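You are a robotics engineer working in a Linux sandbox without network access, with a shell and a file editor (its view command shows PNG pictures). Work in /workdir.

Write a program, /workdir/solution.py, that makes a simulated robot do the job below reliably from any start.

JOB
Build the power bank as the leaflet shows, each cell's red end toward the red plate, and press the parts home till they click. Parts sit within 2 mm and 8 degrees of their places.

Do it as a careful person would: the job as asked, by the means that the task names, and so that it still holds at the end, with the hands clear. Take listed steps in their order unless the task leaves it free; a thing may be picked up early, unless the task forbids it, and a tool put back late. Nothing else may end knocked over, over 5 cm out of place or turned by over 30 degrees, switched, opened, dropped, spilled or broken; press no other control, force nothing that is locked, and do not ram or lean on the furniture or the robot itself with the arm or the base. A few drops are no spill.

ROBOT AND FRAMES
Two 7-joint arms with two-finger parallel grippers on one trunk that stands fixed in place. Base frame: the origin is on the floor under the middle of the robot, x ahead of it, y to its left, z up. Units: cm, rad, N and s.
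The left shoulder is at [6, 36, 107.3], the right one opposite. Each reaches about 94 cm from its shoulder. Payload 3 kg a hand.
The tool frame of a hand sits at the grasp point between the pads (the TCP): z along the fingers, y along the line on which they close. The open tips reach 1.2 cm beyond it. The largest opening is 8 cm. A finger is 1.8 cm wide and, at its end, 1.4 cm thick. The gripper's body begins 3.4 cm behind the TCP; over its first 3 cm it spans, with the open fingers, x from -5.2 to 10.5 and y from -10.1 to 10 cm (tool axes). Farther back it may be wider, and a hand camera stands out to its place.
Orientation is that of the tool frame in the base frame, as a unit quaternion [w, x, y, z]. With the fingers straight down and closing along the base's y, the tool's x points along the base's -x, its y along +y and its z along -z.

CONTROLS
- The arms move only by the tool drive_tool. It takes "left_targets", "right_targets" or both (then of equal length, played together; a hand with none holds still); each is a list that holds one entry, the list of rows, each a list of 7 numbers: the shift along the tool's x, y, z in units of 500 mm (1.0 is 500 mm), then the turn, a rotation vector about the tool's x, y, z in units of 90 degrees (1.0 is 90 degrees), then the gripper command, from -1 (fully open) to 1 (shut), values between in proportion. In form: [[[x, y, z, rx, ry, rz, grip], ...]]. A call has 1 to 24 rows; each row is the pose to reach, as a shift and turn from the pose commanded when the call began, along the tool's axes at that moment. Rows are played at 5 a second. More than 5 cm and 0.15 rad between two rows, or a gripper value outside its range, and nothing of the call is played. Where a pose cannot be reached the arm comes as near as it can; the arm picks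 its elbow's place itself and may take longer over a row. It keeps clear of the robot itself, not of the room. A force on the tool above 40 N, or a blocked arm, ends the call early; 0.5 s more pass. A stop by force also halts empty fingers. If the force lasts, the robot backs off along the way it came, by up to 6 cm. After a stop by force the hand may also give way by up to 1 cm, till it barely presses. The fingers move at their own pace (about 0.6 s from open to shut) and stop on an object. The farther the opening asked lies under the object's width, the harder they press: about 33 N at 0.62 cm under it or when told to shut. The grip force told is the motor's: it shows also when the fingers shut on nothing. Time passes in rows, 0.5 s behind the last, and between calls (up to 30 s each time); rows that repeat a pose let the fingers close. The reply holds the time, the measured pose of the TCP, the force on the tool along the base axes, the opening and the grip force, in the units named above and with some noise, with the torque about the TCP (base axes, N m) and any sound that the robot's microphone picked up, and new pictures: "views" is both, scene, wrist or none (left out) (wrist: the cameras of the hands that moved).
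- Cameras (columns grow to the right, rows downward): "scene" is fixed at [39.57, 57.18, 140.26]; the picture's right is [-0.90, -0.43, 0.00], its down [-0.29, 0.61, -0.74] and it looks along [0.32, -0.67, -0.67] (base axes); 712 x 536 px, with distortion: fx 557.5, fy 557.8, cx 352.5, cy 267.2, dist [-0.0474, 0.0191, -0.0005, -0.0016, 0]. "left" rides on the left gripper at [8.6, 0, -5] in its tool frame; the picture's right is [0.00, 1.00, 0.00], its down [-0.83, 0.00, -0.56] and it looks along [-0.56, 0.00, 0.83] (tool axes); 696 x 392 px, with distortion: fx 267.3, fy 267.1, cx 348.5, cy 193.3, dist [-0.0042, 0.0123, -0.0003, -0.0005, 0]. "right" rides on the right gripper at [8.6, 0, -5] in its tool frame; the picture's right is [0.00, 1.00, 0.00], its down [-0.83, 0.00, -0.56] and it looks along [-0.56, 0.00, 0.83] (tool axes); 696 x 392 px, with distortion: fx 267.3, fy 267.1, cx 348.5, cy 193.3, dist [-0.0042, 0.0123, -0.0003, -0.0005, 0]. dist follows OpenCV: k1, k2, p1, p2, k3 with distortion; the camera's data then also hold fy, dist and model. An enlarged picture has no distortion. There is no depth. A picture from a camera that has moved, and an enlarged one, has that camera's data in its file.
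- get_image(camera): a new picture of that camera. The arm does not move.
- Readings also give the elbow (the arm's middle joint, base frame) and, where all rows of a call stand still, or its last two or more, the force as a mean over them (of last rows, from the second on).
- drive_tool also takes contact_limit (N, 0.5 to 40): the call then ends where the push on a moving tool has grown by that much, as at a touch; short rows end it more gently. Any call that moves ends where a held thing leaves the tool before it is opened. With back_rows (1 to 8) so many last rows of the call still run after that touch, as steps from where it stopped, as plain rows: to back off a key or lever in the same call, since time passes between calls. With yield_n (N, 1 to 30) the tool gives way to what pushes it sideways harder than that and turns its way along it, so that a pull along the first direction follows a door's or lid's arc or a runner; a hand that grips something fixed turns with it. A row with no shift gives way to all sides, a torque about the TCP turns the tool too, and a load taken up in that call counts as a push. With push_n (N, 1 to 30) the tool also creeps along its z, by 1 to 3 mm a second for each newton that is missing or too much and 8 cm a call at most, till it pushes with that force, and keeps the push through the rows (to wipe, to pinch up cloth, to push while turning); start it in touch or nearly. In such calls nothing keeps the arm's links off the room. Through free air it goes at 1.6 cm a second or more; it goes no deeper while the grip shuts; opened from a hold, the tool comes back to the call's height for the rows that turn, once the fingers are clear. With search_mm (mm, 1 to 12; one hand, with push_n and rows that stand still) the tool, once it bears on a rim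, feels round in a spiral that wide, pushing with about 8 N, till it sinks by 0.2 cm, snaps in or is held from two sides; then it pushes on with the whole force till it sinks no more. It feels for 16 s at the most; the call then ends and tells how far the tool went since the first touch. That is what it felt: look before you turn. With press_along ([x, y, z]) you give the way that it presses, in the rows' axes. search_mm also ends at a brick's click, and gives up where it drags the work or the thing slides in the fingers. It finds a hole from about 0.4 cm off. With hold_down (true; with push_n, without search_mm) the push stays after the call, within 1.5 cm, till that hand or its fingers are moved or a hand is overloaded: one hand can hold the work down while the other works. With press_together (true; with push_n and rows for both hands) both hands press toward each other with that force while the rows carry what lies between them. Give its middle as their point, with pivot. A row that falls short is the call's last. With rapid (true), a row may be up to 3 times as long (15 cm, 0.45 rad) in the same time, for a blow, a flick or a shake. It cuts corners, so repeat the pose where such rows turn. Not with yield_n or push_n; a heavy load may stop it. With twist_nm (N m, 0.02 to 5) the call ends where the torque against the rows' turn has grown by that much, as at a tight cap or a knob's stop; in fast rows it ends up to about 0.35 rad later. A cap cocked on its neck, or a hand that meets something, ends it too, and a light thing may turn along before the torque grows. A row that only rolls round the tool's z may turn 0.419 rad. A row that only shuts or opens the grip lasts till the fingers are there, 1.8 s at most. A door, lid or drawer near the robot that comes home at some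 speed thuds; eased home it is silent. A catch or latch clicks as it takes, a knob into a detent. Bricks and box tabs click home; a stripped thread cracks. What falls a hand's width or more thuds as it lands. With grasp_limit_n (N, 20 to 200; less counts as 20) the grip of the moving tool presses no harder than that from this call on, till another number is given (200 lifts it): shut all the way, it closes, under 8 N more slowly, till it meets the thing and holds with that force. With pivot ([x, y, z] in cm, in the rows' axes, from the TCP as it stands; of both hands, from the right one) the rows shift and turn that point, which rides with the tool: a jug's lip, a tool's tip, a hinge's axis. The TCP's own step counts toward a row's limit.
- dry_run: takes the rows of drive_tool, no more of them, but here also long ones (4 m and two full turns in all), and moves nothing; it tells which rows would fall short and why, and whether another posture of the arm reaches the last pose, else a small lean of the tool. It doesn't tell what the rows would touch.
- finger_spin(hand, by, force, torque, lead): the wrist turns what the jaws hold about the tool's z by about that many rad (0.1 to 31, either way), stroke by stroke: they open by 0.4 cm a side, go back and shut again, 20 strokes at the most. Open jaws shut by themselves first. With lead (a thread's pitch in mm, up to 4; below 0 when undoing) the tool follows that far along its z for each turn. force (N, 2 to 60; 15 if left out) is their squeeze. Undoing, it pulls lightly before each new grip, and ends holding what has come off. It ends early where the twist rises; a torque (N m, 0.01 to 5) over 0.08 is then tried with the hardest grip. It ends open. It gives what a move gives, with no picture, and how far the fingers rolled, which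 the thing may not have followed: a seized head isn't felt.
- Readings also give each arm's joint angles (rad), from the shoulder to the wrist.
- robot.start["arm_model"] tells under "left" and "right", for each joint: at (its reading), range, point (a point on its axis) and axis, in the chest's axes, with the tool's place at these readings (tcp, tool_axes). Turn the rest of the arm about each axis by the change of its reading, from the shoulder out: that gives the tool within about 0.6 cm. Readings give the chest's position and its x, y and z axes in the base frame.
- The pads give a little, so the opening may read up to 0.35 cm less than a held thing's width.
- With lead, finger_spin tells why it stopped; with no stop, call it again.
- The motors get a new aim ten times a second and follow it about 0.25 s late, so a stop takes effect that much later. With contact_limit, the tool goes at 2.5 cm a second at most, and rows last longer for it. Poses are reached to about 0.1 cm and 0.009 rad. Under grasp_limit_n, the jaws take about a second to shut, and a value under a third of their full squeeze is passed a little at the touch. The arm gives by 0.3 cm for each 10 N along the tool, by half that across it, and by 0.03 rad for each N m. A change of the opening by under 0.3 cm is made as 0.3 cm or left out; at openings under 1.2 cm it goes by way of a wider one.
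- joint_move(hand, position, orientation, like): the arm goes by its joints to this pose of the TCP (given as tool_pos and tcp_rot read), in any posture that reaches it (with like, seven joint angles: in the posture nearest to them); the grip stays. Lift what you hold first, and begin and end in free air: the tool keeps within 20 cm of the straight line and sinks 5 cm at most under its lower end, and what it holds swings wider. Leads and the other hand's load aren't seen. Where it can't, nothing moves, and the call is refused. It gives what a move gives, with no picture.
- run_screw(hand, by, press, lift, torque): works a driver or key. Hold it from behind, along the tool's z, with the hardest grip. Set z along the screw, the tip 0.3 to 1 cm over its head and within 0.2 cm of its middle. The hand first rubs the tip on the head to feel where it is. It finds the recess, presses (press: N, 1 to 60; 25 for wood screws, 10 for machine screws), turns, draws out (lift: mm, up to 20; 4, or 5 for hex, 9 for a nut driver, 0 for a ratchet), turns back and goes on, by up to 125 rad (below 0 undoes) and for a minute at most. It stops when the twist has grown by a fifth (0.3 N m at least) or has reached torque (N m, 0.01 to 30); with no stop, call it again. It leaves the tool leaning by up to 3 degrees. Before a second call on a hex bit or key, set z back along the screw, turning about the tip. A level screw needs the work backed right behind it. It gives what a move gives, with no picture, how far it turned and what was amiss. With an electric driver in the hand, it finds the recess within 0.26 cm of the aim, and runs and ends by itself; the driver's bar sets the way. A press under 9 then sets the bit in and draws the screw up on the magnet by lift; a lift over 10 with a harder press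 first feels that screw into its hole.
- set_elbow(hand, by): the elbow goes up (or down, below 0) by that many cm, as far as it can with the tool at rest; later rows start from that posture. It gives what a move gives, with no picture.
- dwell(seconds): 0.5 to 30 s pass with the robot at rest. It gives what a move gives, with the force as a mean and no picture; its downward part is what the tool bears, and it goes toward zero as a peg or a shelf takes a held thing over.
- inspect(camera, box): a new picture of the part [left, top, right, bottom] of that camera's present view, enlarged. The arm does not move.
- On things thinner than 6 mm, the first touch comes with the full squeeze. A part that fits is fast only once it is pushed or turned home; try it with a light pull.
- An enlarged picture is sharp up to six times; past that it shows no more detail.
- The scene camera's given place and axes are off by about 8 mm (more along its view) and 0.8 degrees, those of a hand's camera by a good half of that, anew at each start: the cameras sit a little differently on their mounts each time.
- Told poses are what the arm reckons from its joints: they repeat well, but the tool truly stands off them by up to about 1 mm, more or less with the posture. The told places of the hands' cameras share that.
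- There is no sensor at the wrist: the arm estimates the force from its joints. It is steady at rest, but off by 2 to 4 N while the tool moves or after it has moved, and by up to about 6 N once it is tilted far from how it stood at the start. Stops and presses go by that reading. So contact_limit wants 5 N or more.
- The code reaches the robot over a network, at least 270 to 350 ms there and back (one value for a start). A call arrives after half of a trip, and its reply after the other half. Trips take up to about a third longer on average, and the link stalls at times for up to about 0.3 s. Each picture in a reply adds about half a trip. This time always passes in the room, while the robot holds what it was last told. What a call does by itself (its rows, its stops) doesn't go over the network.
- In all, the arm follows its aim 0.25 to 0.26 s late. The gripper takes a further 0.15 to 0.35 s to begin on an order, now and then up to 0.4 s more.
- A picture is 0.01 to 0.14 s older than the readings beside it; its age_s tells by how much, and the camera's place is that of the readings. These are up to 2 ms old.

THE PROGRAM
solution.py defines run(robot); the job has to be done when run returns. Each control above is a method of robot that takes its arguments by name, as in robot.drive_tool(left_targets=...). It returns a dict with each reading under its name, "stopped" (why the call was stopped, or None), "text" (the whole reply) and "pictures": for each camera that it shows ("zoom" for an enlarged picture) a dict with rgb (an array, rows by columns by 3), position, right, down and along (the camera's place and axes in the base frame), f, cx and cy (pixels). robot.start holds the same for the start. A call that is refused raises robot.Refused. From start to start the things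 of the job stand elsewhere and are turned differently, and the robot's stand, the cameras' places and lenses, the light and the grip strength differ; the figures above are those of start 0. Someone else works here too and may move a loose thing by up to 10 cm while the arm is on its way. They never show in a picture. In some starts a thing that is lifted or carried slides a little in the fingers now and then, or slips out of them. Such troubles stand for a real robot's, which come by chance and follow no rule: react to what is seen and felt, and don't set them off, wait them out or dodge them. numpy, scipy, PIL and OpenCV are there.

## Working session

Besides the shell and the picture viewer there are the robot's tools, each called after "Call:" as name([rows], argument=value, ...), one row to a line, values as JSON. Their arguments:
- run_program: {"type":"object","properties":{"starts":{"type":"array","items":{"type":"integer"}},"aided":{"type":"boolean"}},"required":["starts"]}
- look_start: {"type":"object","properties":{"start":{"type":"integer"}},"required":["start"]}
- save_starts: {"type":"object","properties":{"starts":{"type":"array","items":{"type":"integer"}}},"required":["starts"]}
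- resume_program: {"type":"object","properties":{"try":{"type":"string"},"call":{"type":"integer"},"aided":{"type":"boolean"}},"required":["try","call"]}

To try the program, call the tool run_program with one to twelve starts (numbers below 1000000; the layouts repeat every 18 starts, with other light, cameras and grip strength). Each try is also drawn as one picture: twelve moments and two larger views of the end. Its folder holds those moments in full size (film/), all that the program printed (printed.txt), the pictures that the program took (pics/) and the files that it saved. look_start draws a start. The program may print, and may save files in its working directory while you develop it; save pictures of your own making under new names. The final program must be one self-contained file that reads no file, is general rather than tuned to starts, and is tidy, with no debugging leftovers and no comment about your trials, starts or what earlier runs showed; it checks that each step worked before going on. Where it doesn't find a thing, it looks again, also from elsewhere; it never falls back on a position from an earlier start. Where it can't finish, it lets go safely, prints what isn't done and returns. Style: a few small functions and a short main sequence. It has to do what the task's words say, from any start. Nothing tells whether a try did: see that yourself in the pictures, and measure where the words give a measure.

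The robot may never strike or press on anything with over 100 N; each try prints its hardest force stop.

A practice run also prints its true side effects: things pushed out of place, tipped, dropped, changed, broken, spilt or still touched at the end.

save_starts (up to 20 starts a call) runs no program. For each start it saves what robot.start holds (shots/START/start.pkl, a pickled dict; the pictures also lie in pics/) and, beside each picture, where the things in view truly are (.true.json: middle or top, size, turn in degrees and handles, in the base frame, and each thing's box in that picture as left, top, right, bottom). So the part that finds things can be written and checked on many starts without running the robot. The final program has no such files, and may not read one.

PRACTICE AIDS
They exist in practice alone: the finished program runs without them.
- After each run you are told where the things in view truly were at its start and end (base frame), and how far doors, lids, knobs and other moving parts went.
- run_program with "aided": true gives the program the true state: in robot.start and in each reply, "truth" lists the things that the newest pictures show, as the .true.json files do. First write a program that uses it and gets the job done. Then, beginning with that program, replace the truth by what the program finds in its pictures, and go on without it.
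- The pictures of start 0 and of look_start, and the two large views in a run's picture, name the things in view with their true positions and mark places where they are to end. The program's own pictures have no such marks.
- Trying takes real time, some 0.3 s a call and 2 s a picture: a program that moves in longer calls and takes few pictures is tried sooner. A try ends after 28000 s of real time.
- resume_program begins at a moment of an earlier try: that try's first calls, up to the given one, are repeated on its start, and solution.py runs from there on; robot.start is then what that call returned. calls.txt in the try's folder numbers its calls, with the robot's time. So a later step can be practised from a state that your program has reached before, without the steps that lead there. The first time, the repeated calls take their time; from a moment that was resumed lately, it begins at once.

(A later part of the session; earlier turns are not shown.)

```bash
cd /workdir && cat src/c_picture.py src/d_arm.py
```

```text
# ---------------------------------------------------------------- pictures and matching

# Hue (degrees, from and to), saturation and brightness of each colour.
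COLOURS = {WHITE: (0, 360, 0, 0.2, 85, 999), DARK: (0, 360, 0, 0.4, 0, 150), RED: (330, 18, 0.3, 1, 35, 999),
           ORANGE: (5, 34, 0.4, 1, 50, 999), YELLOW: (28, 66, 0.45, 1, 40, 999), GREEN: (95, 185, 0.15, 1, 20, 999),
           TEAL: (170, 205, 0.3, 1, 30, 999), BLUE: (203, 240, 0.42, 1, 30, 999), NAVY: (205, 250, 0.16, 0.6, 12, 115),
           PURPLE: (242, 295, 0.22, 1, 30, 999)}
WAYS = np.arange(8) * PI / 8


def mosaic(tiles):
    """Joins enlargements that were taken from one place at one zoom, and evens out their brightness."""
    centres = np.array([[tile["cx"], tile["cy"]] for tile in tiles])
    corners = np.round(centres.max(0) - centres).astype(int)
    rgb = np.zeros((*corners.max(0)[::-1] + tiles[0]["rgb"].shape[:2], 3), np.float32)
    for tile, (left, top) in zip(tiles, corners):
        place = rgb[top:top + tile["rgb"].shape[0], left:left + tile["rgb"].shape[1]]
        gain = np.sqrt((place.sum() + 1) / (tile["rgb"][place > 0].sum() + 1))
        rgb /= gain
        place[:] = tile["rgb"] * gain
    return {**tiles[-1], "rgb": rgb, "cx": centres[:, 0].max(), "cy": centres[:, 1].max()}


class Picture:
    """A hand camera's picture; correction is the camera's offset from its told pose, white its colour cast."""

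    def __init__(self, data, correction=np.eye(4), white=1.0):
        self.rgb = np.asarray(data["rgb"] / white, np.float32)
        self.focal, self.centre = data["f"], np.array([data["cx"], data["cy"]])
        self.told = shift(*data["position"])
        self.told[:3, :3] = Rotation.from_matrix(np.array([data["right"], data["down"], data["along"]]).T).as_matrix()
        self.pose = self.told @ correction
        self.smooth = cv2.GaussianBlur(20 * np.sqrt(self.rgb + 15), (0, 0), 0.9)
        self.grain = 0.15 + np.median(np.linalg.norm(np.gradient(self.smooth[::3], axis=1), axis=2))
        self.spread, self.cover = {}, join([])

    def fresh(self):
        """A copy with colours of its own."""
        picture = copy.copy(self)
        picture.colours = copy.deepcopy(self.colours)
        return picture

    def behind(self, shape, pose):
        """The same picture, in which that shape is known to hide what lies behind it."""
        picture = copy.copy(self)
        picture.cover = self.cover + shape.only([]).moved(inverse(self.pose) @ pose)
        return picture

    @cached_property
    def colours(self):
        hue, saturation, value = cv2.split(cv2.cvtColor(cv2.GaussianBlur(self.rgb, (0, 0), 0.9), cv2.COLOR_RGB2HSV))
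        return {colour: (((hue - h0) % 360 <= (h1 - h0 - 0.01) % 360) & (s0 <= saturation) & (saturation <= s1)
                         & (v0 <= value) & (value <= v1)).astype(np.uint8) for colour, (h0, h1, s0, s1, v0, v1) in COLOURS.items()}

    @cached_property
    def ridges(self):
        """For eight directions, how clear an edge lies across them (0 to 100)."""
        down, right = np.gradient(self.smooth / self.grain, axis=(0, 1))
        xx, xy, yy = (np.einsum("ijk,ijk->ij", a, b) for a, b in ((right, right), (right, down), (down, down)))
        across = (1.5 * np.cos(2 * way) * (xx - yy) + 3 * np.sin(2 * way) * xy - (xx + yy) / 2 for way in WAYS)
        return [(100 * clarity(np.sqrt(np.maximum(each, 0)))).astype(np.uint8) for each in across]

    def widened(self, radius):
        """The ridges, each spread by about that many pixels."""
        if radius not in self.spread:
            self.spread[radius] = [cv2.blur(cv2.dilate(each, np.ones((2 * radius + 1,) * 2)), (2 * radius + 1,) * 2) for each in self.ridges]
        return self.spread[radius]

    def pixels(self, points):
        """Pixels of points given in the camera's frame."""
        return points[..., :2] / np.maximum(points[..., 2:], 0.1) * self.focal + self.centre

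    def project(self, points):
        return self.pixels((points - self.pose[:3, 3]) @ self.pose[:3, :3])

    def scale(self, point):
        """Pixels to the cm at that point."""
        return self.focal / max((point - self.pose[:3, 3]) @ self.pose[:3, 2], 3)

    def on_level(self, pixels, level):
        """Where the rays through these pixels meet a level plane."""
        flat = (np.asarray(pixels, float) - self.centre) / self.focal
        rays = np.concatenate([flat, np.ones_like(flat[..., :1])], -1) @ self.pose[:3, :3].T
        return self.pose[:3, 3] + rays * (level - self.pose[2, 3]) / np.minimum(rays[..., 2:], -1e-3)

    def inside(self, pixels, margin=3):
        return ((pixels > margin) & (pixels < np.array(self.rgb.shape[1::-1]) - 1 - margin)).all(-1)

    def shows(self, points):
        local = apply(inverse(self.pose), points)
        return self.inside(self.pixels(local)) & ~self.cover.hides(local, np.zeros(3))

    def blank(self, thing):
        """Takes a known thing's colours out, so that it is not found again."""
        hull = cv2.convexHull(np.clip(self.project(thing.cloud), -9999, 9999).astype(np.int32))
        for colour in thing.kind.shape.colours():
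            cv2.fillConvexPoly(self.colours[colour], hull, 0)

    def sample(self, image, pixels, border=cv2.BORDER_REPLICATE):
        grid = pixels.reshape(len(pixels), -1, 2).astype(np.float32)
        return cv2.remap(image, grid, None, cv2.INTER_LINEAR, borderMode=border).reshape(pixels.shape[:-1] + image.shape[2:])


def clarity(contrast):
    """0 for a contrast within the picture's grain, up to 1 for a plain edge."""
    return np.clip(1 - 1.8 / np.maximum(contrast, 0.1), 0, 0.8) / 0.8


class Edges:
    """The visible edge points of a shape in a picture, with the picture's contrast across each of them."""

    def __init__(self, picture, shape, in_camera, reach, most=900):
        eye = inverse(in_camera)[:3, 3]
        points, tangents, _, outline = shape.painted(EDGE).seen_from(eye)
        keep = np.flatnonzero(picture.inside(picture.pixels(apply(in_camera, points))))
        keep = keep[::1 + len(keep) // most]
        keep = keep[~picture.cover.hides(apply(in_camera, points[keep]), np.zeros(3))]
        self.picture, self.points, self.outline, self.reach = picture, points[keep], outline[keep], int(reach)
        self.pixels = picture.pixels(apply(in_camera, self.points))
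        along = unit(picture.pixels(apply(in_camera, self.points + 0.01 * tangents[keep])) - self.pixels)
        self.normals = along[:, ::-1] * [1, -1]
        self.contrast = np.zeros((0, 2 * self.reach + 3))
        if len(keep):
            line = self.pixels[:, None] + np.arange(-self.reach - 2, self.reach + 3)[:, None] * self.normals[:, None]
            strips = [picture.sample(picture.smooth, line + side * along[:, None]) for side in (-3, -1.5, 0, 1.5, 3)]
            profile = np.mean(strips, 0)
            across = np.linalg.norm(profile[:, 2:] - profile[:, :-2], axis=2) / 2
            lengthwise = np.linalg.norm(strips[-1] - strips[0], axis=2)[:, 1:-1] / 6
            self.contrast = np.sqrt(np.maximum(across ** 2 - 2 * lengthwise ** 2, 0)) / picture.grain

    def offsets(self, in_camera):
        """How many pixels each point moves across its edge if the shape has that pose."""
        return ((self.picture.pixels(apply(in_camera, self.points)) - self.pixels) * self.normals).sum(1)

    def nearest(self):
        """For each point the offset of the likeliest edge in the picture, and a weight."""
        before, middle, after = self.contrast[:, :-2], self.contrast[:, 1:-1], self.contrast[:, 2:]
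        steps = np.arange(-self.reach, self.reach + 1)
        peaks = (middle >= before) & (middle > after) & (middle > 1.8)
        merit = peaks * np.sqrt(middle) * np.exp(-(steps / self.reach) ** 2)
        best = np.arange(len(merit)), merit.argmax(1)
        bend = np.minimum(before[best] - 2 * middle[best] + after[best], -1e-6)
        weight = peaks[best] * np.minimum(middle[best] / 6, 1) * np.where(self.outline, 1, 0.6)
        return steps[best[1]] + np.clip((before[best] - after[best]) / (2 * bend), -0.5, 0.5), weight


def jacobian(function, at):
    here = function(at)
    return here, np.array([(function(at + step) - here) / 1e-4 for step in 1e-4 * np.eye(len(at))]).T


def align(views, poses_of, leeway, reaches=(6, 4, 3, 2), start=None):
    """Finds the numbers for which poses_of(numbers) lays the shapes of the views on the edges of their pictures.

    A view is (picture, shape); poses_of gives each shape's pose in its camera; leeway is each number's prior.
    """
    leeway = np.asarray(leeway, float)
    numbers = np.zeros(len(leeway)) if start is None else np.array(start, float)
    for reach in reaches:
        edges = [Edges(picture, shape, pose, reach) for (picture, shape), pose in zip(views, poses_of(numbers))]
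        wanted, weight = np.hstack([each.nearest() for each in edges])
        _, slopes = jacobian(lambda at: np.hstack([e.offsets(pose) for e, pose in zip(edges, poses_of(at))]), numbers)
        step = np.zeros(len(numbers))
        for scale in np.geomspace(reach / 2, max(0.7, reach / 6), 6):
            trust = weight / (1 + ((slopes @ step - wanted) / scale) ** 2) ** 2 / 9
            step = np.linalg.solve(slopes.T * trust @ slopes + np.diag(leeway ** -2),
                                   slopes.T @ (trust * wanted) - numbers / leeway ** 2)
        numbers = numbers + step
    return numbers


def refine(pictures, shape, pose, leeway, reach=0.3):
    """The pose near the given one at which the shape fits the pictures; reach is how far off it may be."""
    most = np.clip(reach * pictures[-1].scale(pose[:3, 3]), 3, 40)
    reaches = np.geomspace(most, 2, 2 + int(2 * np.log(most))).round()
    views = [(picture, shape) for picture in pictures]
    return nudged(pose, align(views, lambda change: [inverse(each.pose) @ nudged(pose, change) for each in pictures], leeway, reaches))


def edge_support(picture, shape, pose):
    """From 0 to 1, how well the picture shows the shape's edges at that pose."""
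    edges = Edges(picture, shape, inverse(picture.pose) @ pose, 2, most=400)
    offsets, weight = edges.nearest()
    support = (weight > 0) * clarity(edges.contrast[:, 2:5].max(1)) ** 0.5 * np.exp(-(offsets / 1.8) ** 2)
    return np.average(support, weights=1 + edges.outline) if len(support) > 10 else 0.0


def rate(picture, shape, pose):
    """From 0 to 1, how well the picture shows the shape's edges and colours at that pose."""
    points, _, colours, _ = shape.thinned(0, 150).seen_from(apply(inverse(pose), picture.pose[:3, 3]))
    pixels, shown, shares, weights = picture.project(apply(pose, points)), picture.shows(apply(pose, points)), [0.5], [1e-6]
    for colour in np.unique(colours[shown]):
        shares.append(picture.sample(picture.colours[colour], pixels[shown & (colours == colour)]).mean())
        weights.append(np.sqrt((shown & (colours == colour)).sum()))
    return edge_support(picture, shape, pose) * np.average(shares, weights=weights)


def stencil(picture, shape, pose, level):
    """Where on the level the shape's visible samples appear, in which layer each is looked up, and its weight."""
    points, tangents, colours, _ = shape.seen_from(apply(inverse(pose), picture.pose[:3, 3]))
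    pixels, edge = picture.project(apply(pose, points)), colours == EDGE
    way = np.round(heading((picture.project(apply(pose, points + 0.01 * tangents)) - pixels).T) * 8 / PI + 4) % 8
    weights = (colours == colours[:, None]).sum(1) ** -0.5
    weights *= np.where(edge, 0.6 / weights[edge].sum(initial=1e-9), 0.4 / weights[~edge].sum(initial=1e-9))
    return np.c_[picture.on_level(pixels, level)[:, :2], np.where(edge, way, 7 + colours), weights]


def scan(picture, shape, turns, centre, span, step):
    """Lays the shape, in each of these turns, on every place of a square; gives the best places as (score, pose)."""
    shape = shape.thinned(140, 50)
    half, rim = round(span / step), round(1.7 * np.linalg.norm(shape.cloud(), axis=1).max() / step) + 2
    level = centre[2] + turns[0][2, 3]
    ticks = np.arange(-half - rim, half + rim + 1) * step
    grid = picture.project(np.stack(np.meshgrid(centre[0] + ticks, centre[1] + ticks, level, indexing="ij"), -1)[:, :, 0])
    colours = [100 * picture.sample(picture.colours[colour], grid, cv2.BORDER_CONSTANT) for colour in COLOURS]
    widened = picture.widened(round(step * picture.scale(centre)))
    layers = np.array([picture.sample(each, grid, cv2.BORDER_CONSTANT) for each in widened] + colours, np.float32)
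    windows = np.lib.stride_tricks.sliding_window_view(layers / 100, (2 * half + 1,) * 2, axis=(1, 2))
    scores = []
    for each in turns:
        rows = stencil(picture, shape, shift(*centre) @ each, level)
        x, y = np.clip(np.round((rows[:, :2] - centre[:2]) / step).astype(int) + rim, 0, 2 * rim).T
        scores.append(np.tensordot(rows[:, 3].astype(np.float32), windows[rows[:, 2].astype(int), x, y], 1))
    found = [(score.max(), shift(*centre + np.r_[np.subtract(divmod(score.argmax(), len(score)), half) * step, 0]) @ each)
             for score, each in zip(scores, turns)]
    return sorted(found, key=lambda pair: -pair[0])


# ---------------------------------------------------------------- arms

DOWN = turn(PI * Y)
MOUNT = shift(8.6, 0, -5.1) @ turn(-0.6 * Y) @ turn(PI / 2 * Z)
FRAME = np.array([696, 390])
STIFFNESS = 20  # N for each cm that the tool is driven into a thing
SKID = 0.27     # for each such cm, how far it would slide away from the shoulder


class Trouble(Exception):
    """A step did not work as planned."""


class Arm:
    def __init__(self, robot, name, side):
        self.robot, self.name, self.side, self.reply = robot, name, side, robot.start
        self.shoulder = np.add(robot.start["chest position"], (6, 36 * side, 0))
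        self.home = shift(*self.shoulder + (30, 12 * side, -1)) @ DOWN
        self.lens = Picture(robot.get_image(camera=name)["pictures"][name])
        self.correction, self.white = np.eye(4), 1.0
        self.opening, self.clicks, self.shunned = 8.0, 0, []

    def read(self, key):
        return np.array(self.reply[f"{self.name}_{key}"], float)

    def pose(self):
        pose = shift(*self.read("tool_pos"))
        pose[:3, :3] = Rotation.from_quat(np.roll(self.read("tcp_rot"), -1)).as_matrix()
        return pose

    def numbers(self, pose):
        """Position, lean from the vertical, and yaw within the wrist's range."""
        lean = unit(np.cross(-Z, pose[:3, 2])) * np.arccos(np.clip(-pose[2, 2], -1, 1))
        middle = heading(apply(pose, -20.7 * Z) - self.shoulder) - 0.785 * self.side
        return np.r_[pose[:3, 3], lean, middle + wrapped(heading((turn(-lean) @ pose @ DOWN)[:3, 0]) - middle)]

    def strain(self, poses):
        """How awkward each of these poses is for the arm; infinite beyond its reach."""
        along = poses[..., :3, 2]
        flange = poses[..., :3, 3] - 20.7 * along - self.shoulder
        span = np.hypot((flange * along).sum(-1), np.linalg.norm(np.cross(flange, along), axis=-1) - 8.8)
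        roll = abs(wrapped(heading(poses[..., :3, 1].T) - PI / 2 - heading(flange.T) + 0.785 * self.side))
        cost = np.maximum(abs(span - 48) - 14, 0) ** 2 / 20 + 0.2 * roll + 4 * np.maximum(roll - 2.1, 0)
        for failed in self.shunned:
            cost = cost + 6 * np.exp(-(((poses - failed) / [0.5, 0.5, 0.5, 4]) ** 2).sum((-2, -1)))
        return np.where((23 < span) & (span < 70.3) & (roll < 2.6), cost, np.inf)

    def line(self, start, goal, step=4.5):
        """Poses from start to goal, a row apart, slower toward both ends."""
        first, change = self.numbers(start), self.numbers(goal) - self.numbers(start)
        rows = max(np.linalg.norm(change[:3]) / step, (np.linalg.norm(change[3:6]) + abs(change[6])) / 0.145)
        shares = np.cumsum([0.5, *[1] * int(rows), 0.5, 0.15])
        return [shift(*at[:3]) @ turn(at[3:6]) @ turn(at[6] * Z) @ DOWN for at in first + np.outer(shares / shares[-1], change)]

    def play(self, poses, rest=2, **options):
        """Drives through the poses and rests for some rows; tells why it was stopped on the way, if it was."""
        poses, grip = [self.pose()] + poses + poses[-1:] * rest, np.clip(1 - self.opening / 4, -1, 1)
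        for first in range(0, len(poses) - 1, 20):
            steps = inverse(poses[first]) @ np.array(poses[first + 1:first + 21])
            rows = [np.r_[step[:3, 3] / 50, rotvec(step) / (PI / 2), grip].tolist() for step in steps]
            self.reply = self.robot.drive_tool(**{self.name + "_targets": [rows]}, **options)
            self.clicks += any(sound in str(self.reply.get("heard")) for sound in ("snap", "click"))
            if self.reply["stopped"]:
                break
        return self.reply["stopped"]

    def follow(self, poses, rest=2, **options):
        """Drives through free air and checks that the tool got there."""
        if self.play(poses, rest, **options):
            raise Trouble(f"the {self.name} arm was stopped: {self.reply['stopped']}")
        if distance(self.pose(), poses[-1], 8) > 0.6:
            self.shunned.append(poses[-1])
            raise Trouble(f"the {self.name} arm fell short")

    def move(self, goal, step=4.5, rest=2):
        self.follow(self.line(self.pose(), goal, step), rest)

    def settle(self, goal, tolerance=0.05):
        """Goes to a pose nearby and works off what error is left."""
        for _ in range(3):
            if distance(self.pose(), goal, 4) > tolerance:
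                self.move(goal, 1.0)

    def feel(self, goal, step=0.2):
        """Goes slowly toward the goal till the tool touches something; gives how far above the goal it ends."""
        self.play(self.line(self.pose(), goal, step), contact_limit=6)
        return self.pose()[2, 3] - goal[2, 3]

    def wiggle(self, radius):
        """Rubs lightly round a small spiral, so that a part on the rim of its seat slips in."""
        spiral = [(radius * np.sin(angle / 4), angle) for angle in np.linspace(0, 4 * PI, 17)[1:]]
        self.play([shift(r * np.cos(angle), r * np.sin(angle), -0.15) @ self.pose() for r, angle in spiral] + [self.pose()])

    def rise(self, height, step=1.5):
        self.move(shift(z=height) @ self.pose(), step, rest=0)

    def lower(self, goal):
        """Lowers a part into a seat, with a wiggle if it catches on the rim; gives how far above the goal it ends."""
        for radius in (0.1, 0.17):
            if (height := self.feel(goal)) < 0.2:
                return height
            self.wiggle(radius)
        return self.feel(goal)

    def press(self, force):
        """Presses down on what the tool touches, up to that force or a click, and eases off again."""
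        way = -Z - SKID * unit((self.pose()[:3, 3] - self.shoulder) * (1, 1, 0))
        depth, clicks = 0.0, self.clicks
        while self.clicks == clicks and depth < 2 and (missing := force - self.read("contact_force")[2]) > 2:
            step = min(0.8 * missing / STIFFNESS, 0.45)
            if self.play([shift(*way * step * k / 3) @ self.pose() for k in (1, 2, 3)]):
                return
            depth += step
        self.play([shift(*-way * depth * k / 3) @ self.pose() for k in (1, 2, 3)], rest=0)

    def grip(self, opening):
        self.opening = opening
        self.play([self.pose()], rest=4)
        return self.read("finger_gap")

    def photo(self, points, least_zoom=1.0):
        """An enlarged picture of these points, joined from several where one would be too coarse."""
        pixels = np.clip(self.lens.pixels(apply(inverse(self.pose() @ MOUNT @ self.correction), points)), 0, FRAME)
        middle, extent = (pixels.max(0) + pixels.min(0)) / 2, np.ptp(pixels, axis=0) + 20
        size = np.round(FRAME / np.clip(min(FRAME / extent), least_zoom, 6))
        tiles = []
        for offset in itertools.product(*map(spread, np.minimum(extent, FRAME), 0.94 * size)):
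            corner = np.clip(np.round(middle + offset - size / 2), 0, FRAME - size)
            tiles.append(self.robot.inspect(camera=self.name, box=[int(v) for v in (*corner, *corner + size)])["pictures"]["zoom"])
        picture = Picture(mosaic(tiles), self.correction, self.white)
        return picture.behind(finger_shape(self.read("finger_gap")), self.pose())


def looking_at(point, away, yaw, slant):
    """The tool's pose at which its camera looks at the point from that far away, slanted that much from the vertical."""
    camera = shift(*point) @ turn(yaw * Z) @ turn((PI - slant) * Y) @ turn(PI / 2 * Z) @ shift(z=-away)
    return camera @ inverse(MOUNT)
```

```bash
cd /workdir && cat src/e_sight.py src/f_plan.py src/g_bench.py
```

```text
# ---------------------------------------------------------------- finding things

PLAN = np.stack(np.meshgrid(np.arange(22, 98, 0.25), np.arange(-56, 60, 0.25), 0.0, indexing="ij"), -1)[:, :, 0]
LEVEL = (0.5, 0.5, 0.4, 0.03, 0.03, 0.2)  # leeway of a thing that rests on a level
FREE = (0.5, 0.5, 0.5, 0.15, 0.15, 0.2)


@dataclass(eq=False)
class Thing:
    kind: Kind
    pose: np.ndarray
    score: float = 1.0

    def __lt__(self, other):
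        return self.score < other.score

    @property
    def place(self):
        return self.pose[:3, 3]

    @property
    def cloud(self):
        return apply(self.pose, self.kind.cloud)

    def spans(self, point, margin=0.0):
        """Whether the point lies within the thing's outline, seen from above."""
        outline = cv2.convexHull(self.cloud[:, :2].astype(np.float32))
        return cv2.pointPolygonTest(outline, (float(point[0]), float(point[1])), True) > -margin


def match(pictures, kind, pose, leeway, reach=0.3):
    """The thing of that kind that the pictures show near the pose, with its score."""
    pose = refine(pictures, kind.shape, pose, leeway, reach)
    return Thing(kind, pose, np.mean([rate(picture, kind.shape, pose) for picture in pictures]))


def identify(pictures, kind, foot, span, turns=None):
    """The best match of a thing that rests within span of the point foot."""
    step = 0.1 if kind.radius < 5 else 0.2
    guesses, tried, best = scan(pictures[0], kind.shape, turns or kind.rests, foot, span, step), [], Thing(kind, shift(*foot), 0.0)
    for score, pose in guesses:
        if len(tried) == 4 * len(pictures) or score < max(0.6, guesses[0][0] - 0.08):
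            break
        if all(np.linalg.norm(pose[:3] - (other @ twin)[:3]) > 0.7 for other in tried for twin in kind.twins):
            tried.append(pose)
            thing = match(pictures[:1], kind, pose, LEVEL, 2.5 * step)
            thing = match(pictures, kind, thing.pose, FREE, 0.35) if pictures[1:] else thing
            in_view = np.mean([picture.shows(thing.cloud[::5]) for picture in pictures])
            thing.score = thing.score * min(0.1 + in_view, 1) ** 2 - 0.03 * (1 - thing.pose[2, 2]) ** 2
            best = max(best, thing)
    return best


def search(picture, kind, level, area):
    """Matches of a kind wherever the picture shows its colours within the area (a mask on the plan)."""
    colours = [colour for colour in kind.shape.colours() if colour not in (DARK, GREEN)] or [DARK]
    found, span = [], 3.5 if kind.radius < 5 else 7
    while len(found) < 80:
        spots = PLAN[opened(area & on_plan(picture, sum(picture.colours[colour] for colour in colours), level + 0.6), 0)]
        if not len(spots):
            break
        near = spots[abs(spots - spots[0]).max(1) <= 2 * span - 2]
        centre = np.clip((near.min(0) + near.max(0)) / 2, spots[0] - span + 1, spots[0] + span - 1)
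        found.append(identify([picture], kind, centre + level * Z, span))
        if found[-1].score > 0.6:
            picture.blank(found[-1])
        else:
            area = area & (abs(PLAN - centre).max(2) > span - 0.5)
    return found


def distinct(things, least=0.4):
    """The fair ones of these matches, the best first, and only one at a place."""
    kept = []
    for thing in sorted(things, reverse=True):
        if thing.score > least and not any(other.spans(thing.place, 0.3) for other in kept):
            kept.append(thing)
    return kept


def on_plan(picture, mask, level):
    return picture.sample(mask.astype(np.uint8), picture.project(PLAN + level * Z), cv2.BORDER_CONSTANT) > 0


def bare_table(picture, level):
    """Where on the plan the picture shows the table's own colour."""
    tint = picture.sample(cv2.GaussianBlur(picture.rgb, (0, 0), 1.5), picture.project(PLAN + level * Z))
    tint, green = tint / (tint.sum(2, keepdims=True) + 1), on_plan(picture, picture.colours[GREEN], level)
    return green & (np.linalg.norm(tint - np.median(tint[green], 0), axis=2) < 0.035) if green.any() else green


def opened(mask, radius):
    """The parts of a mask on the plan that are at least twice that wide."""
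    return ndimage.binary_opening(mask, np.ones((1 + round(8 * radius), 2 + round(8 * radius))))


def depth_in(mask):
    """For each point of the plan, how far inside the mask it lies."""
    return ndimage.distance_transform_edt(mask) / 4


def leaflet_foot(bare, white):
    """The longest straight line at which white rises behind bare table: a frame on its middle, and its length."""
    points = PLAN[np.roll(bare, 5, 0) & white & ~np.roll(white, 1, 0)]
    best = np.zeros((0, 3)), 0.0
    for angle in spread(1.4, 0.01):
        local = apply(turn(-angle * Z), points)
        on_line = abs(local[::4, None, 0] - local[:, 0]) < 0.3
        best = max(best, (local[on_line[on_line.sum(1).argmax()]], angle), key=lambda line: len(line[0]))
    local, angle = best
    local = max(np.split(local := local[np.argsort(local[:, 1])], np.flatnonzero(np.diff(local[:, 1]) > 5) + 1), key=len)
    return turn(angle * Z) @ shift(local[:, 0].mean() - 0.7, (local[0, 1] + local[-1, 1]) / 2), np.ptp(local[:, 1])


def fit_camera(fingers, tool, opening, pictures, case):
    """The camera's offset from its told pose, from a picture of the fingers and two of the case; also the case."""
    shape, upright, fingers.cover = finger_shape(opening), shift(*-tool[:3, 3]) @ tool, join([])
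    guesses = scan(fingers, shape, [shift(z=z) @ upright for z in sorted(spread(3, 0.2), key=abs)], tool[:3, 3], 1.6, 0.08)
    seen = max((refine([fingers], shape, pose, (1, 1, 1, 1e-4, 1e-4, 1e-4)) for _, pose in guesses[:5]),
               key=lambda pose: rate(fingers, shape, pose))
    offset = (inverse(fingers.told) @ tool @ inverse(seen) @ fingers.pose)[:3, 3]
    for picture in pictures:
        picture.pose = picture.told @ shift(*offset)
    case = identify(pictures[:1], CASE, case.place - 0.4 * Z, 4).pose

    def poses(numbers):
        placed = tool, nudged(case, numbers[6:]), shift(*numbers[12:]) @ nudged(case, numbers[6:])
        return [inverse(each.told @ nudged(np.eye(4), numbers)) @ pose for each, pose in zip([fingers] + pictures, placed)]

    views = [(fingers, shape)] + [(picture, CASE.shape) for picture in pictures]
    leeway = [1] * 3 + [0.01] * 3 + [1] * 3 + [1e-3, 1e-3, 0.1] + [0.03] * 3
    case = shift(*case[:3, 3]) @ turn(heading(case[:3, 0]) * Z)
    numbers = align(views, poses, leeway, (12, 10, 8, 6, 4, 3, 2, 2), np.r_[offset, np.zeros(12)])
    score = min(rate(picture, shape, picture.pose @ pose) for (picture, shape), pose in zip(views, poses(numbers)))
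    return nudged(np.eye(4), numbers), Thing(CASE, nudged(case, numbers[6:]), score)


# ---------------------------------------------------------------- planning a grasp

PLAY = 0.6  # how much wider than a part the fingers open
BODY = [(-2.0, 2.0, 0, 10.6, -6, -3.15, 0.3), (-3.6, 3.6, 0, 10.8, -12, -4.3, 1.2), (-7, 7, 0, 7, -26, -11, 0.3),
        (-5.55, 0, 0, 2.2, -8.7, -3.95, 0.3), (6.9, 9.4, 0, 2.2, -8.7, -4.45, 0.3), (0, 11.3, 0, 2.2, -9, -6.1, 1.0)]


@dataclass
class Move:
    """How an arm takes a thing (grasp: the tool's pose in the thing's frame) and how far above its goal it lets go."""
    cost: float
    arm: Arm
    thing: Thing
    grasp: np.ndarray
    width: float
    goal: np.ndarray
    drop: float


def hand_gaps(points, width):
    """How far points in the tool's frame are from the hand while it opens from that width."""
    x, y, z, side = points[..., 0], abs(points[..., 1]), points[..., 2], (width + PLAY) / 2
    fingers = [(-0.88, 0.88, width / 2, side + 1.44, -4, 1.2, 0.4), (-1, 1, width / 2, side + 2, -4, -0.6, 0),
               (-1.1, 1.1, width / 2, side + 2.6, -4, -1.4, 0)]
    gaps = np.inf
    for x0, x1, y0, y1, z0, z1, rounding in fingers + BODY:
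        dx, dy, dz = (np.maximum(abs(v - (low + high) / 2) - (high - low) / 2 + inset, 0)
                      for v, low, high, inset in ((x, x0, x1, rounding), (y, y0, y1, 0), (z, z0, z1, rounding)))
        gaps = np.minimum(gaps, np.maximum(np.sqrt(dx * dx + dz * dz) - rounding, 0) ** 2 + dy * dy)
    return np.sqrt(gaps)


def clearances(tool, offsets, width, obstacles):
    """The hand's gap to the obstacles (up to 0.3) when it is shifted by each of these offsets along its own axes."""
    points = apply(inverse(tool), obstacles).astype(np.float32)
    middle = (offsets.max(0) + offsets.min(0)) / 2
    points = points[hand_gaps(points - middle, width) < 0.3 + np.linalg.norm(offsets - middle, axis=1).max()]
    gaps = np.full(len(offsets), 0.3)
    for part in (points[::29], points[::5], points):
        free = gaps > 0.04
        gaps[free] = hand_gaps(part - offsets[free, None].astype(np.float32), width).min(1, initial=0.3)
    return gaps


def tightness(gaps):
    return np.where(gaps > 0.04, 0.3 / np.maximum(gaps, 0.04) - 1, np.inf)


def awkwardness(arm, tools):
    """The cost of working at each of these poses just above the table."""
    pitch, sideways, down = tools[..., 2, :3].T
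    steep = (-0.62 < pitch) & (pitch < 0.76) & (abs(sideways) < 0.35) & (down < 0)
    return np.where(steep, arm.strain(tools) + 3 * pitch ** 2 + 0.5 * abs(pitch) + 10 * abs(sideways), np.inf)


def approaches(kind):
    """Every way to point the tool at a pair of the kind's faces, as (faces, the tool's turn against them, its pose)."""
    found = {}
    for faces, twin, flip, lean in itertools.product(kind.faces, kind.twins, (0, PI), np.arange(48) * PI / 24):
        way = turn(PI / 2 * (Z, 0 * Z, X)[faces.axis]) @ DOWN @ turn(flip * Z) @ turn(lean * Y)
        pose = twin @ shift(*faces.middle) @ way
        found.setdefault((faces.size, *np.round(pose, 3).ravel()), (faces, way, pose))
    return list(found.values())


def holds(faces, way):
    """Offsets of the tool from the middle of the faces, and how poor the hold is at each."""
    ticks = [spread(length, 0.05) if axis != faces.axis else [0.0] for axis, length in enumerate(faces.size)]
    points = np.stack(np.meshgrid(*ticks), -1).reshape(-1, 3) @ way[:3, :3]
    top = points[abs(points[:, 0]) < 0.5, 2].min() - 0.025
    offsets = np.array([(x, 0, top + depth - 1.2) for x in (0, -0.3, 0.3, -0.7, 0.7, -1.2, 1.2)
                        for depth in (0.12, 0.18, 0.24, 0.3, 0.4, 0.5, 0.65, 0.8, 1.0, 1.2, 1.4)])
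    x, _, z = (points - offsets[:, None]).T
    touched = (np.hypot(np.maximum(abs(x) - 0.48, 0), np.maximum(z - 0.8, 0)) < 0.4) & (z > -0.5)
    count = touched.sum(0) + 1e-9
    lever = abs(points[:, 0] @ touched / count + faces.middle @ way[:3, 0])
    return offsets, np.where(count > 24, 400 / count + 2 * lever + abs(offsets[:, 0]), np.inf)


def plan_move(arms, thing, goals, obstacles, most_drop):
    """The cheapest move that brings the thing to one of the goals, given as (cost, pose), or None."""
    ways, goal_costs, goals = approaches(thing.kind), *map(np.array, zip(*goals))
    drops, options, picks, best = np.linspace(0, most_drop, 1 + round(most_drop / 0.1)), [], {}, None
    for arm in arms:
        costs = awkwardness(arm, thing.pose @ np.array([pose for _, _, pose in ways])) + 0.02 * distance(arm.pose(), thing.pose, 0)
        for number in np.flatnonzero(costs < np.inf):
            total = costs[number] + ways[number][0].cost + goal_costs + awkwardness(arm, goals @ ways[number][2])
            pitches = np.round(goals[:, 2] @ ways[number][2][:, 0], 1)
            for pitch in np.unique(pitches[total < np.inf]):
                easiest = [k for k in np.argsort(np.where(pitches == pitch, total, np.inf))[:4] if pitches[k] == pitch]
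                options += [(total[k], arm, number, goals[k]) for k in easiest if total[k] < np.inf]
    for cost, arm, number, goal in sorted(options, key=lambda option: option[0])[:1500]:
        faces, way, pose = ways[number]
        width, limit = faces.size[faces.axis], (best.cost - 0.2 if best else np.inf) - cost
        if limit < 0.4:
            break
        if number not in picks:
            offsets, poorness = holds(faces, way)
            own = thing.cloud[abs(apply(inverse(pose), thing.kind.cloud)[:, 1]) > width / 2 + 0.05]
            picks[number] = offsets, poorness + tightness(clearances(thing.pose @ pose, offsets, width, np.vstack([obstacles, own])))
        offsets, costs = (each[picks[number][1] < limit] for each in picks[number])
        if len(offsets):
            lifted = offsets[:, None] + drops[:, None] * (goal @ pose)[2, :3]
            gaps = clearances(goal @ pose, lifted.reshape(-1, 3), width, obstacles).reshape(len(offsets), -1)
            costs = costs[:, None] + 4 * drops + tightness(gaps)
            k, m = divmod(costs.argmin(), len(drops))
            if costs[k, m] < limit:
                best = Move(cost + costs[k, m], arm, thing, pose @ shift(*offsets[k]), width, goal, drops[m])
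    return best


def seatings(kind, pose):
    """Goals for putting a part into its seat; a plate may enter its slot with a little lean."""
    leans = [(0, 0)] + [(cost, k * steps * PI / 24) for k in SIGNS for cost, steps in ((8, 1), (18, 2)) if kind in (MINUS, PLUS)]
    return [(cost, pose @ twin @ shift(z=-0.6) @ turn(lean * Y) @ shift(z=0.6)) for twin in kind.twins for cost, lean in leans]


def set_downs(kind, spots):
    """Goals for laying a part on free spots: best upright, or so nearly that it tips upright, else top toward the robot."""
    leans = [(0, turn(0 * X))] + [(cost, turn(k * steps * PI / 24 * axis)) for axis in (X, Y, Z) for k in SIGNS
                                  for cost, steps in ((1, 2), (2.5, 3), (7, 4))]
    goals = []
    for rest, twin, (cost, lean) in itertools.product(kind.rests, kind.twins[:4], leans):
        pose = rest @ twin @ lean
        pose[2, 3] = abs(pose[2, :3]) @ kind.size / 2
        goals += [(cost + 20 * (1 - rest[2, 2]) + 3 * rest[0, 2], shift(*spot) @ pose) for spot in spots]
    return goals


# ---------------------------------------------------------------- the bench

class Bench:
    """What is known of the table, the assembly and the loose parts, and the looks that keep it up to date."""

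    def __init__(self, robot):
        self.robot, self.arms = robot, [Arm(robot, "left", 1), Arm(robot, "right", -1)]
        self.level, self.surveys = 74.0, 0  # a usual table's height, till it is measured
        self.case, self.fitted, self.candidates, self.racked = None, [], {}, []
        self.bare, self.mats, self.ground, self.leaflet = None, None, None, np.zeros((0, 3))

    def assembly(self):
        return [self.case] + [Thing(kind, self.case.pose @ seat) for kind, seat in self.fitted]

    def assembly_shape(self):
        return CASE.shape + join(kind.shape.moved(seat) for kind, seat in self.fitted)

    def missing(self, kind):
        return len(kind.seats) - sum(each is kind for each, _ in self.fitted)

    def loose(self):
        return [thing for kind, things in self.candidates.items() for thing in things[:self.missing(kind)]]

    def obstacles(self, but=None):
        return np.vstack([self.ground] + [thing.cloud for thing in self.assembly() + self.loose() if thing is not but])

    def free_spots(self, thing):
        """Up to three places on bare table where both arms have room to work."""
        room = depth_in(self.bare | (np.linalg.norm((PLAN - thing.place)[..., :2], axis=2) < 0))
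        for other in self.assembly() + self.loose():
            for point in other.cloud[::97] if other is not thing else []:
                room = np.minimum(room, np.linalg.norm((PLAN - point)[..., :2], axis=2))
        merit = np.where(room > thing.kind.radius + 1, np.minimum(room, 6) - 0.12 * np.linalg.norm(PLAN - (54, 0, 0), axis=2), -np.inf)
        spots = []
        while len(spots) < 3 and merit.max() > -np.inf:
            spots.append(PLAN[divmod(merit.argmax(), merit.shape[1])])
            merit[np.linalg.norm(PLAN - spots[-1], axis=2) < 10] = -np.inf
        return [spot + self.level * Z for spot in spots]

    def clear_of_leaflet(self, tool):
        return hand_gaps(apply(inverse(tool), self.leaflet), 8).min(initial=1) > 0.1

    def travel(self, arm, goal, rest=4):
        """Brings an arm to a pose above the table, round the leaflet, with the other arm out of its way."""
        for other in self.arms:
            if other is not arm and goal is not arm.home and distance(other.pose(), other.home, 10) > 2:
                self.travel(other, other.home, rest=0)
        start = arm.pose()
        for back in range(0, 16, 2):
            ends = [shift(-back, 0, max(self.level + 7 + back - pose[2, 3], 0)) @ pose for pose in (start, goal)]
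            if all(map(self.clear_of_leaflet, arm.line(*ends))):
                break
        legs = [leg for leg in itertools.pairwise([start, *ends, goal]) if distance(*leg, 10) > 1e-6]
        arm.follow([pose for leg in legs for pose in arm.line(*leg)], rest)

    def overview(self):
        """Pictures of the whole table, from other places each time."""
        pictures, self.surveys = [], self.surveys + 1
        ahead, aside = 4 * np.sin(np.array([2.0, 1.3]) * (self.surveys - 2))
        for arm, (x, slant) in itertools.product(self.arms, ((52, 0.18), (76, 0.38))):
            self.travel(arm, looking_at((x + ahead, (19 + aside) * arm.side, self.level), 39, 0, slant))
            arm.lens.pose = arm.pose() @ MOUNT
            pictures.append(arm.photo(arm.lens.on_level([[100, 10], [596, 280]], self.level), 2.5))
        return pictures

    def find_case(self, pictures, area):
        """Finds the case with what is fitted so far: where it was, else near there, else anywhere."""
        kind = Kind("assembly", self.assembly_shape(), [], [])
        rise, found = shift(z=(kind.size[2] - CASE.size[2]) / 2), []
        if self.case:
            pictures = sorted(pictures, key=lambda picture: -picture.shows(around(self.case.cloud, 8)).mean())[:2]
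            area = area & (np.linalg.norm((PLAN - self.case.place)[..., :2], axis=2) < 12)
            found = distinct([match([picture], kind, self.case.pose @ rise, LEVEL) for picture in pictures], 0.55)
        found = found or distinct(thing for picture in pictures for thing in search(picture.fresh(), kind, self.level, area))
        if not found:
            raise Trouble("the case was not found")
        pose = shift(*found[0].place[:2], self.level + CASE.size[2] / 2) @ turn(heading(found[0].pose[:3, 0]) * Z)
        self.case = Thing(CASE, pose, found[0].score)

    def calibrate(self):
        """Finds how each hand camera sits on its mount and tints its pictures, with the case as the target."""
        pictures, self.case = self.overview(), None
        self.find_case(pictures, self.map_table(pictures))
        for arm in self.arms[::-1]:
            pictures = []
            for away in (36, 20):
                self.travel(arm, self.viewpoints(arm, self.case.place, away, [0.0])[0], rest=6)
                pictures.insert(0, arm.photo(np.vstack([self.case.cloud + 1.5 * k for k in SIGNS])))
            arm.grip(2.5)
            opening = arm.grip(2.5)
            fingers = arm.photo(apply(arm.pose(), finger_shape(opening).cloud()))
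            arm.opening = 8.0
            arm.correction, self.case = fit_camera(fingers, arm.pose(), opening, pictures, self.case)
            if self.case.score < 0.45:
                raise Trouble(f"the {arm.name} camera could not be calibrated")
            floor = pictures[0].sample(pictures[0].rgb, pictures[0].project(apply(self.case.pose, paint(WHITE, 16, 3, -0.1).cloud())))
            arm.white = arm.white * np.median(floor / floor.mean(1, keepdims=True), 0)
        self.level = self.case.place[2] - CASE.size[2] / 2

    def survey(self):
        """Maps the table and finds the assembly and all parts that are still to be fitted."""
        pictures = self.overview()
        area = self.map_table(pictures)
        self.find_case(pictures, area)
        for picture, thing in itertools.product(pictures, self.assembly()[1:]):
            picture.blank(thing)
        for rack in [] if self.racked else self.find(RACK, pictures, area)[:1]:
            self.racked = [Thing(kind, rack.pose @ shift(x)) for kind, x in ((MINUS, -4.2), (PLUS, 0), (MINUS, 4.2))]
        kinds = sorted(filter(self.missing, STEPS), key=lambda kind: -kind.radius)
        self.candidates = {kind: self.find(kind, pictures, area) for kind in kinds}

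    def find(self, kind, pictures, area):
        """Candidates for a kind of part, the likeliest first; on the mats and the case only if too few lie elsewhere."""
        found = [thing for thing in self.racked if thing.kind is kind]
        hard = self.mats | (abs(apply(inverse(self.case.pose), PLAN))[..., :2] < CASE.size[:2] / 2 + 0.5).all(2)
        for part, handicap in ((area & ~hard, 0), (area & hard, 0.1)):
            if len(distinct(found, 0.75)) < max(self.missing(kind), 1):
                more = [thing for picture in pictures for thing in search(picture, kind, self.level + STANDS.get(kind, 0), part)]
                found += [Thing(kind, thing.pose, thing.score - handicap) for thing in more]
        return distinct(found, 0.35)

    def map_table(self, pictures):
        """Notes where the table is bare and how high mats and leaflet stand; gives the area in which parts can lie."""
        self.bare = np.any([bare_table(picture, self.level) for picture in pictures], 0)
        foot, length = leaflet_foot(self.bare, np.any([on_plan(each, each.colours[WHITE], self.level) for each in pictures], 0))
        behind, along, _ = np.moveaxis(apply(inverse(foot), PLAN), 2, 0)
        leaflet = (0 < behind) & (behind < 14) & (abs(along) < length / 2 + 1)
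        self.mats = ~self.bare & (depth_in(depth_in(~self.bare) < 4.5) < 6)
        ground = PLAN + (self.level + np.where(leaflet, 1.9 * behind, 0.4 * self.mats))[..., None] * Z
        self.ground, self.leaflet = ground.reshape(-1, 3), ground[::4, ::4][leaflet[::4, ::4]]
        outline = cv2.convexHull(cv2.findNonZero(opened(self.bare, 1).astype(np.uint8)))
        table = cv2.fillConvexPoly(np.zeros(behind.shape, np.uint8), outline, 1) > 0
        return table & ~self.bare & ~((behind > 0) & (abs(along) < length / 2 + 1 + behind / 2))

    def viewpoints(self, arm, point, away, sides=(-0.8, 0.8)):
        """Easy poses from which the camera looks at the point, turned about that much from the arm's own direction."""
        turns, slants = np.reshape(np.meshgrid(spread(2 * PI, 0.2), (0.45, 0.6, 0.8, 0.95)), (2, -1))
        tools = np.array([looking_at(point, away, heading(point - arm.shoulder) + yaw, slant) for yaw, slant in zip(turns, slants)])
        costs = np.where([self.clear_of_leaflet(tool) for tool in tools], arm.strain(tools) + 4 * abs(slants - 0.6), np.inf)
        chosen = []
        for side in sides:
            if costs.min() == np.inf:
                raise Trouble(f"the {arm.name} camera cannot get near enough")
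            chosen.append((costs + abs(turns - side)).argmin())
            costs = costs + 20 * np.maximum(1 - abs(turns - turns[chosen[-1]]), 0)
        return sorted(tools[chosen], key=lambda tool: abs(arm.numbers(tool)[6] - arm.numbers(arm.pose())[6]))

    def look(self, arm, thing, margin=2.5):
        """Two close pictures of a thing from different sides."""
        pictures, arm.opening = [], 8.0
        for tool in self.viewpoints(arm, thing.place, 16 + thing.kind.radius / 2):
            self.travel(arm, tool)
            pictures.append(arm.photo(around(thing.cloud, margin)))
        return pictures

    def track_case(self, pictures, leeway, reach=0.3):
        """Updates the case's pose from close pictures of the assembly."""
        shape = self.assembly_shape()
        pose = refine(pictures, shape, self.case.pose, leeway, reach)
        if edge_support(pictures[-1], shape, pose) < 0.4:
            raise Trouble("the case is not where it was")
        self.case.pose = pose


def around(points, margin):
    return np.vstack([points[::7] + margin * k * axis for k in SIGNS for axis in (X, Y)])
```

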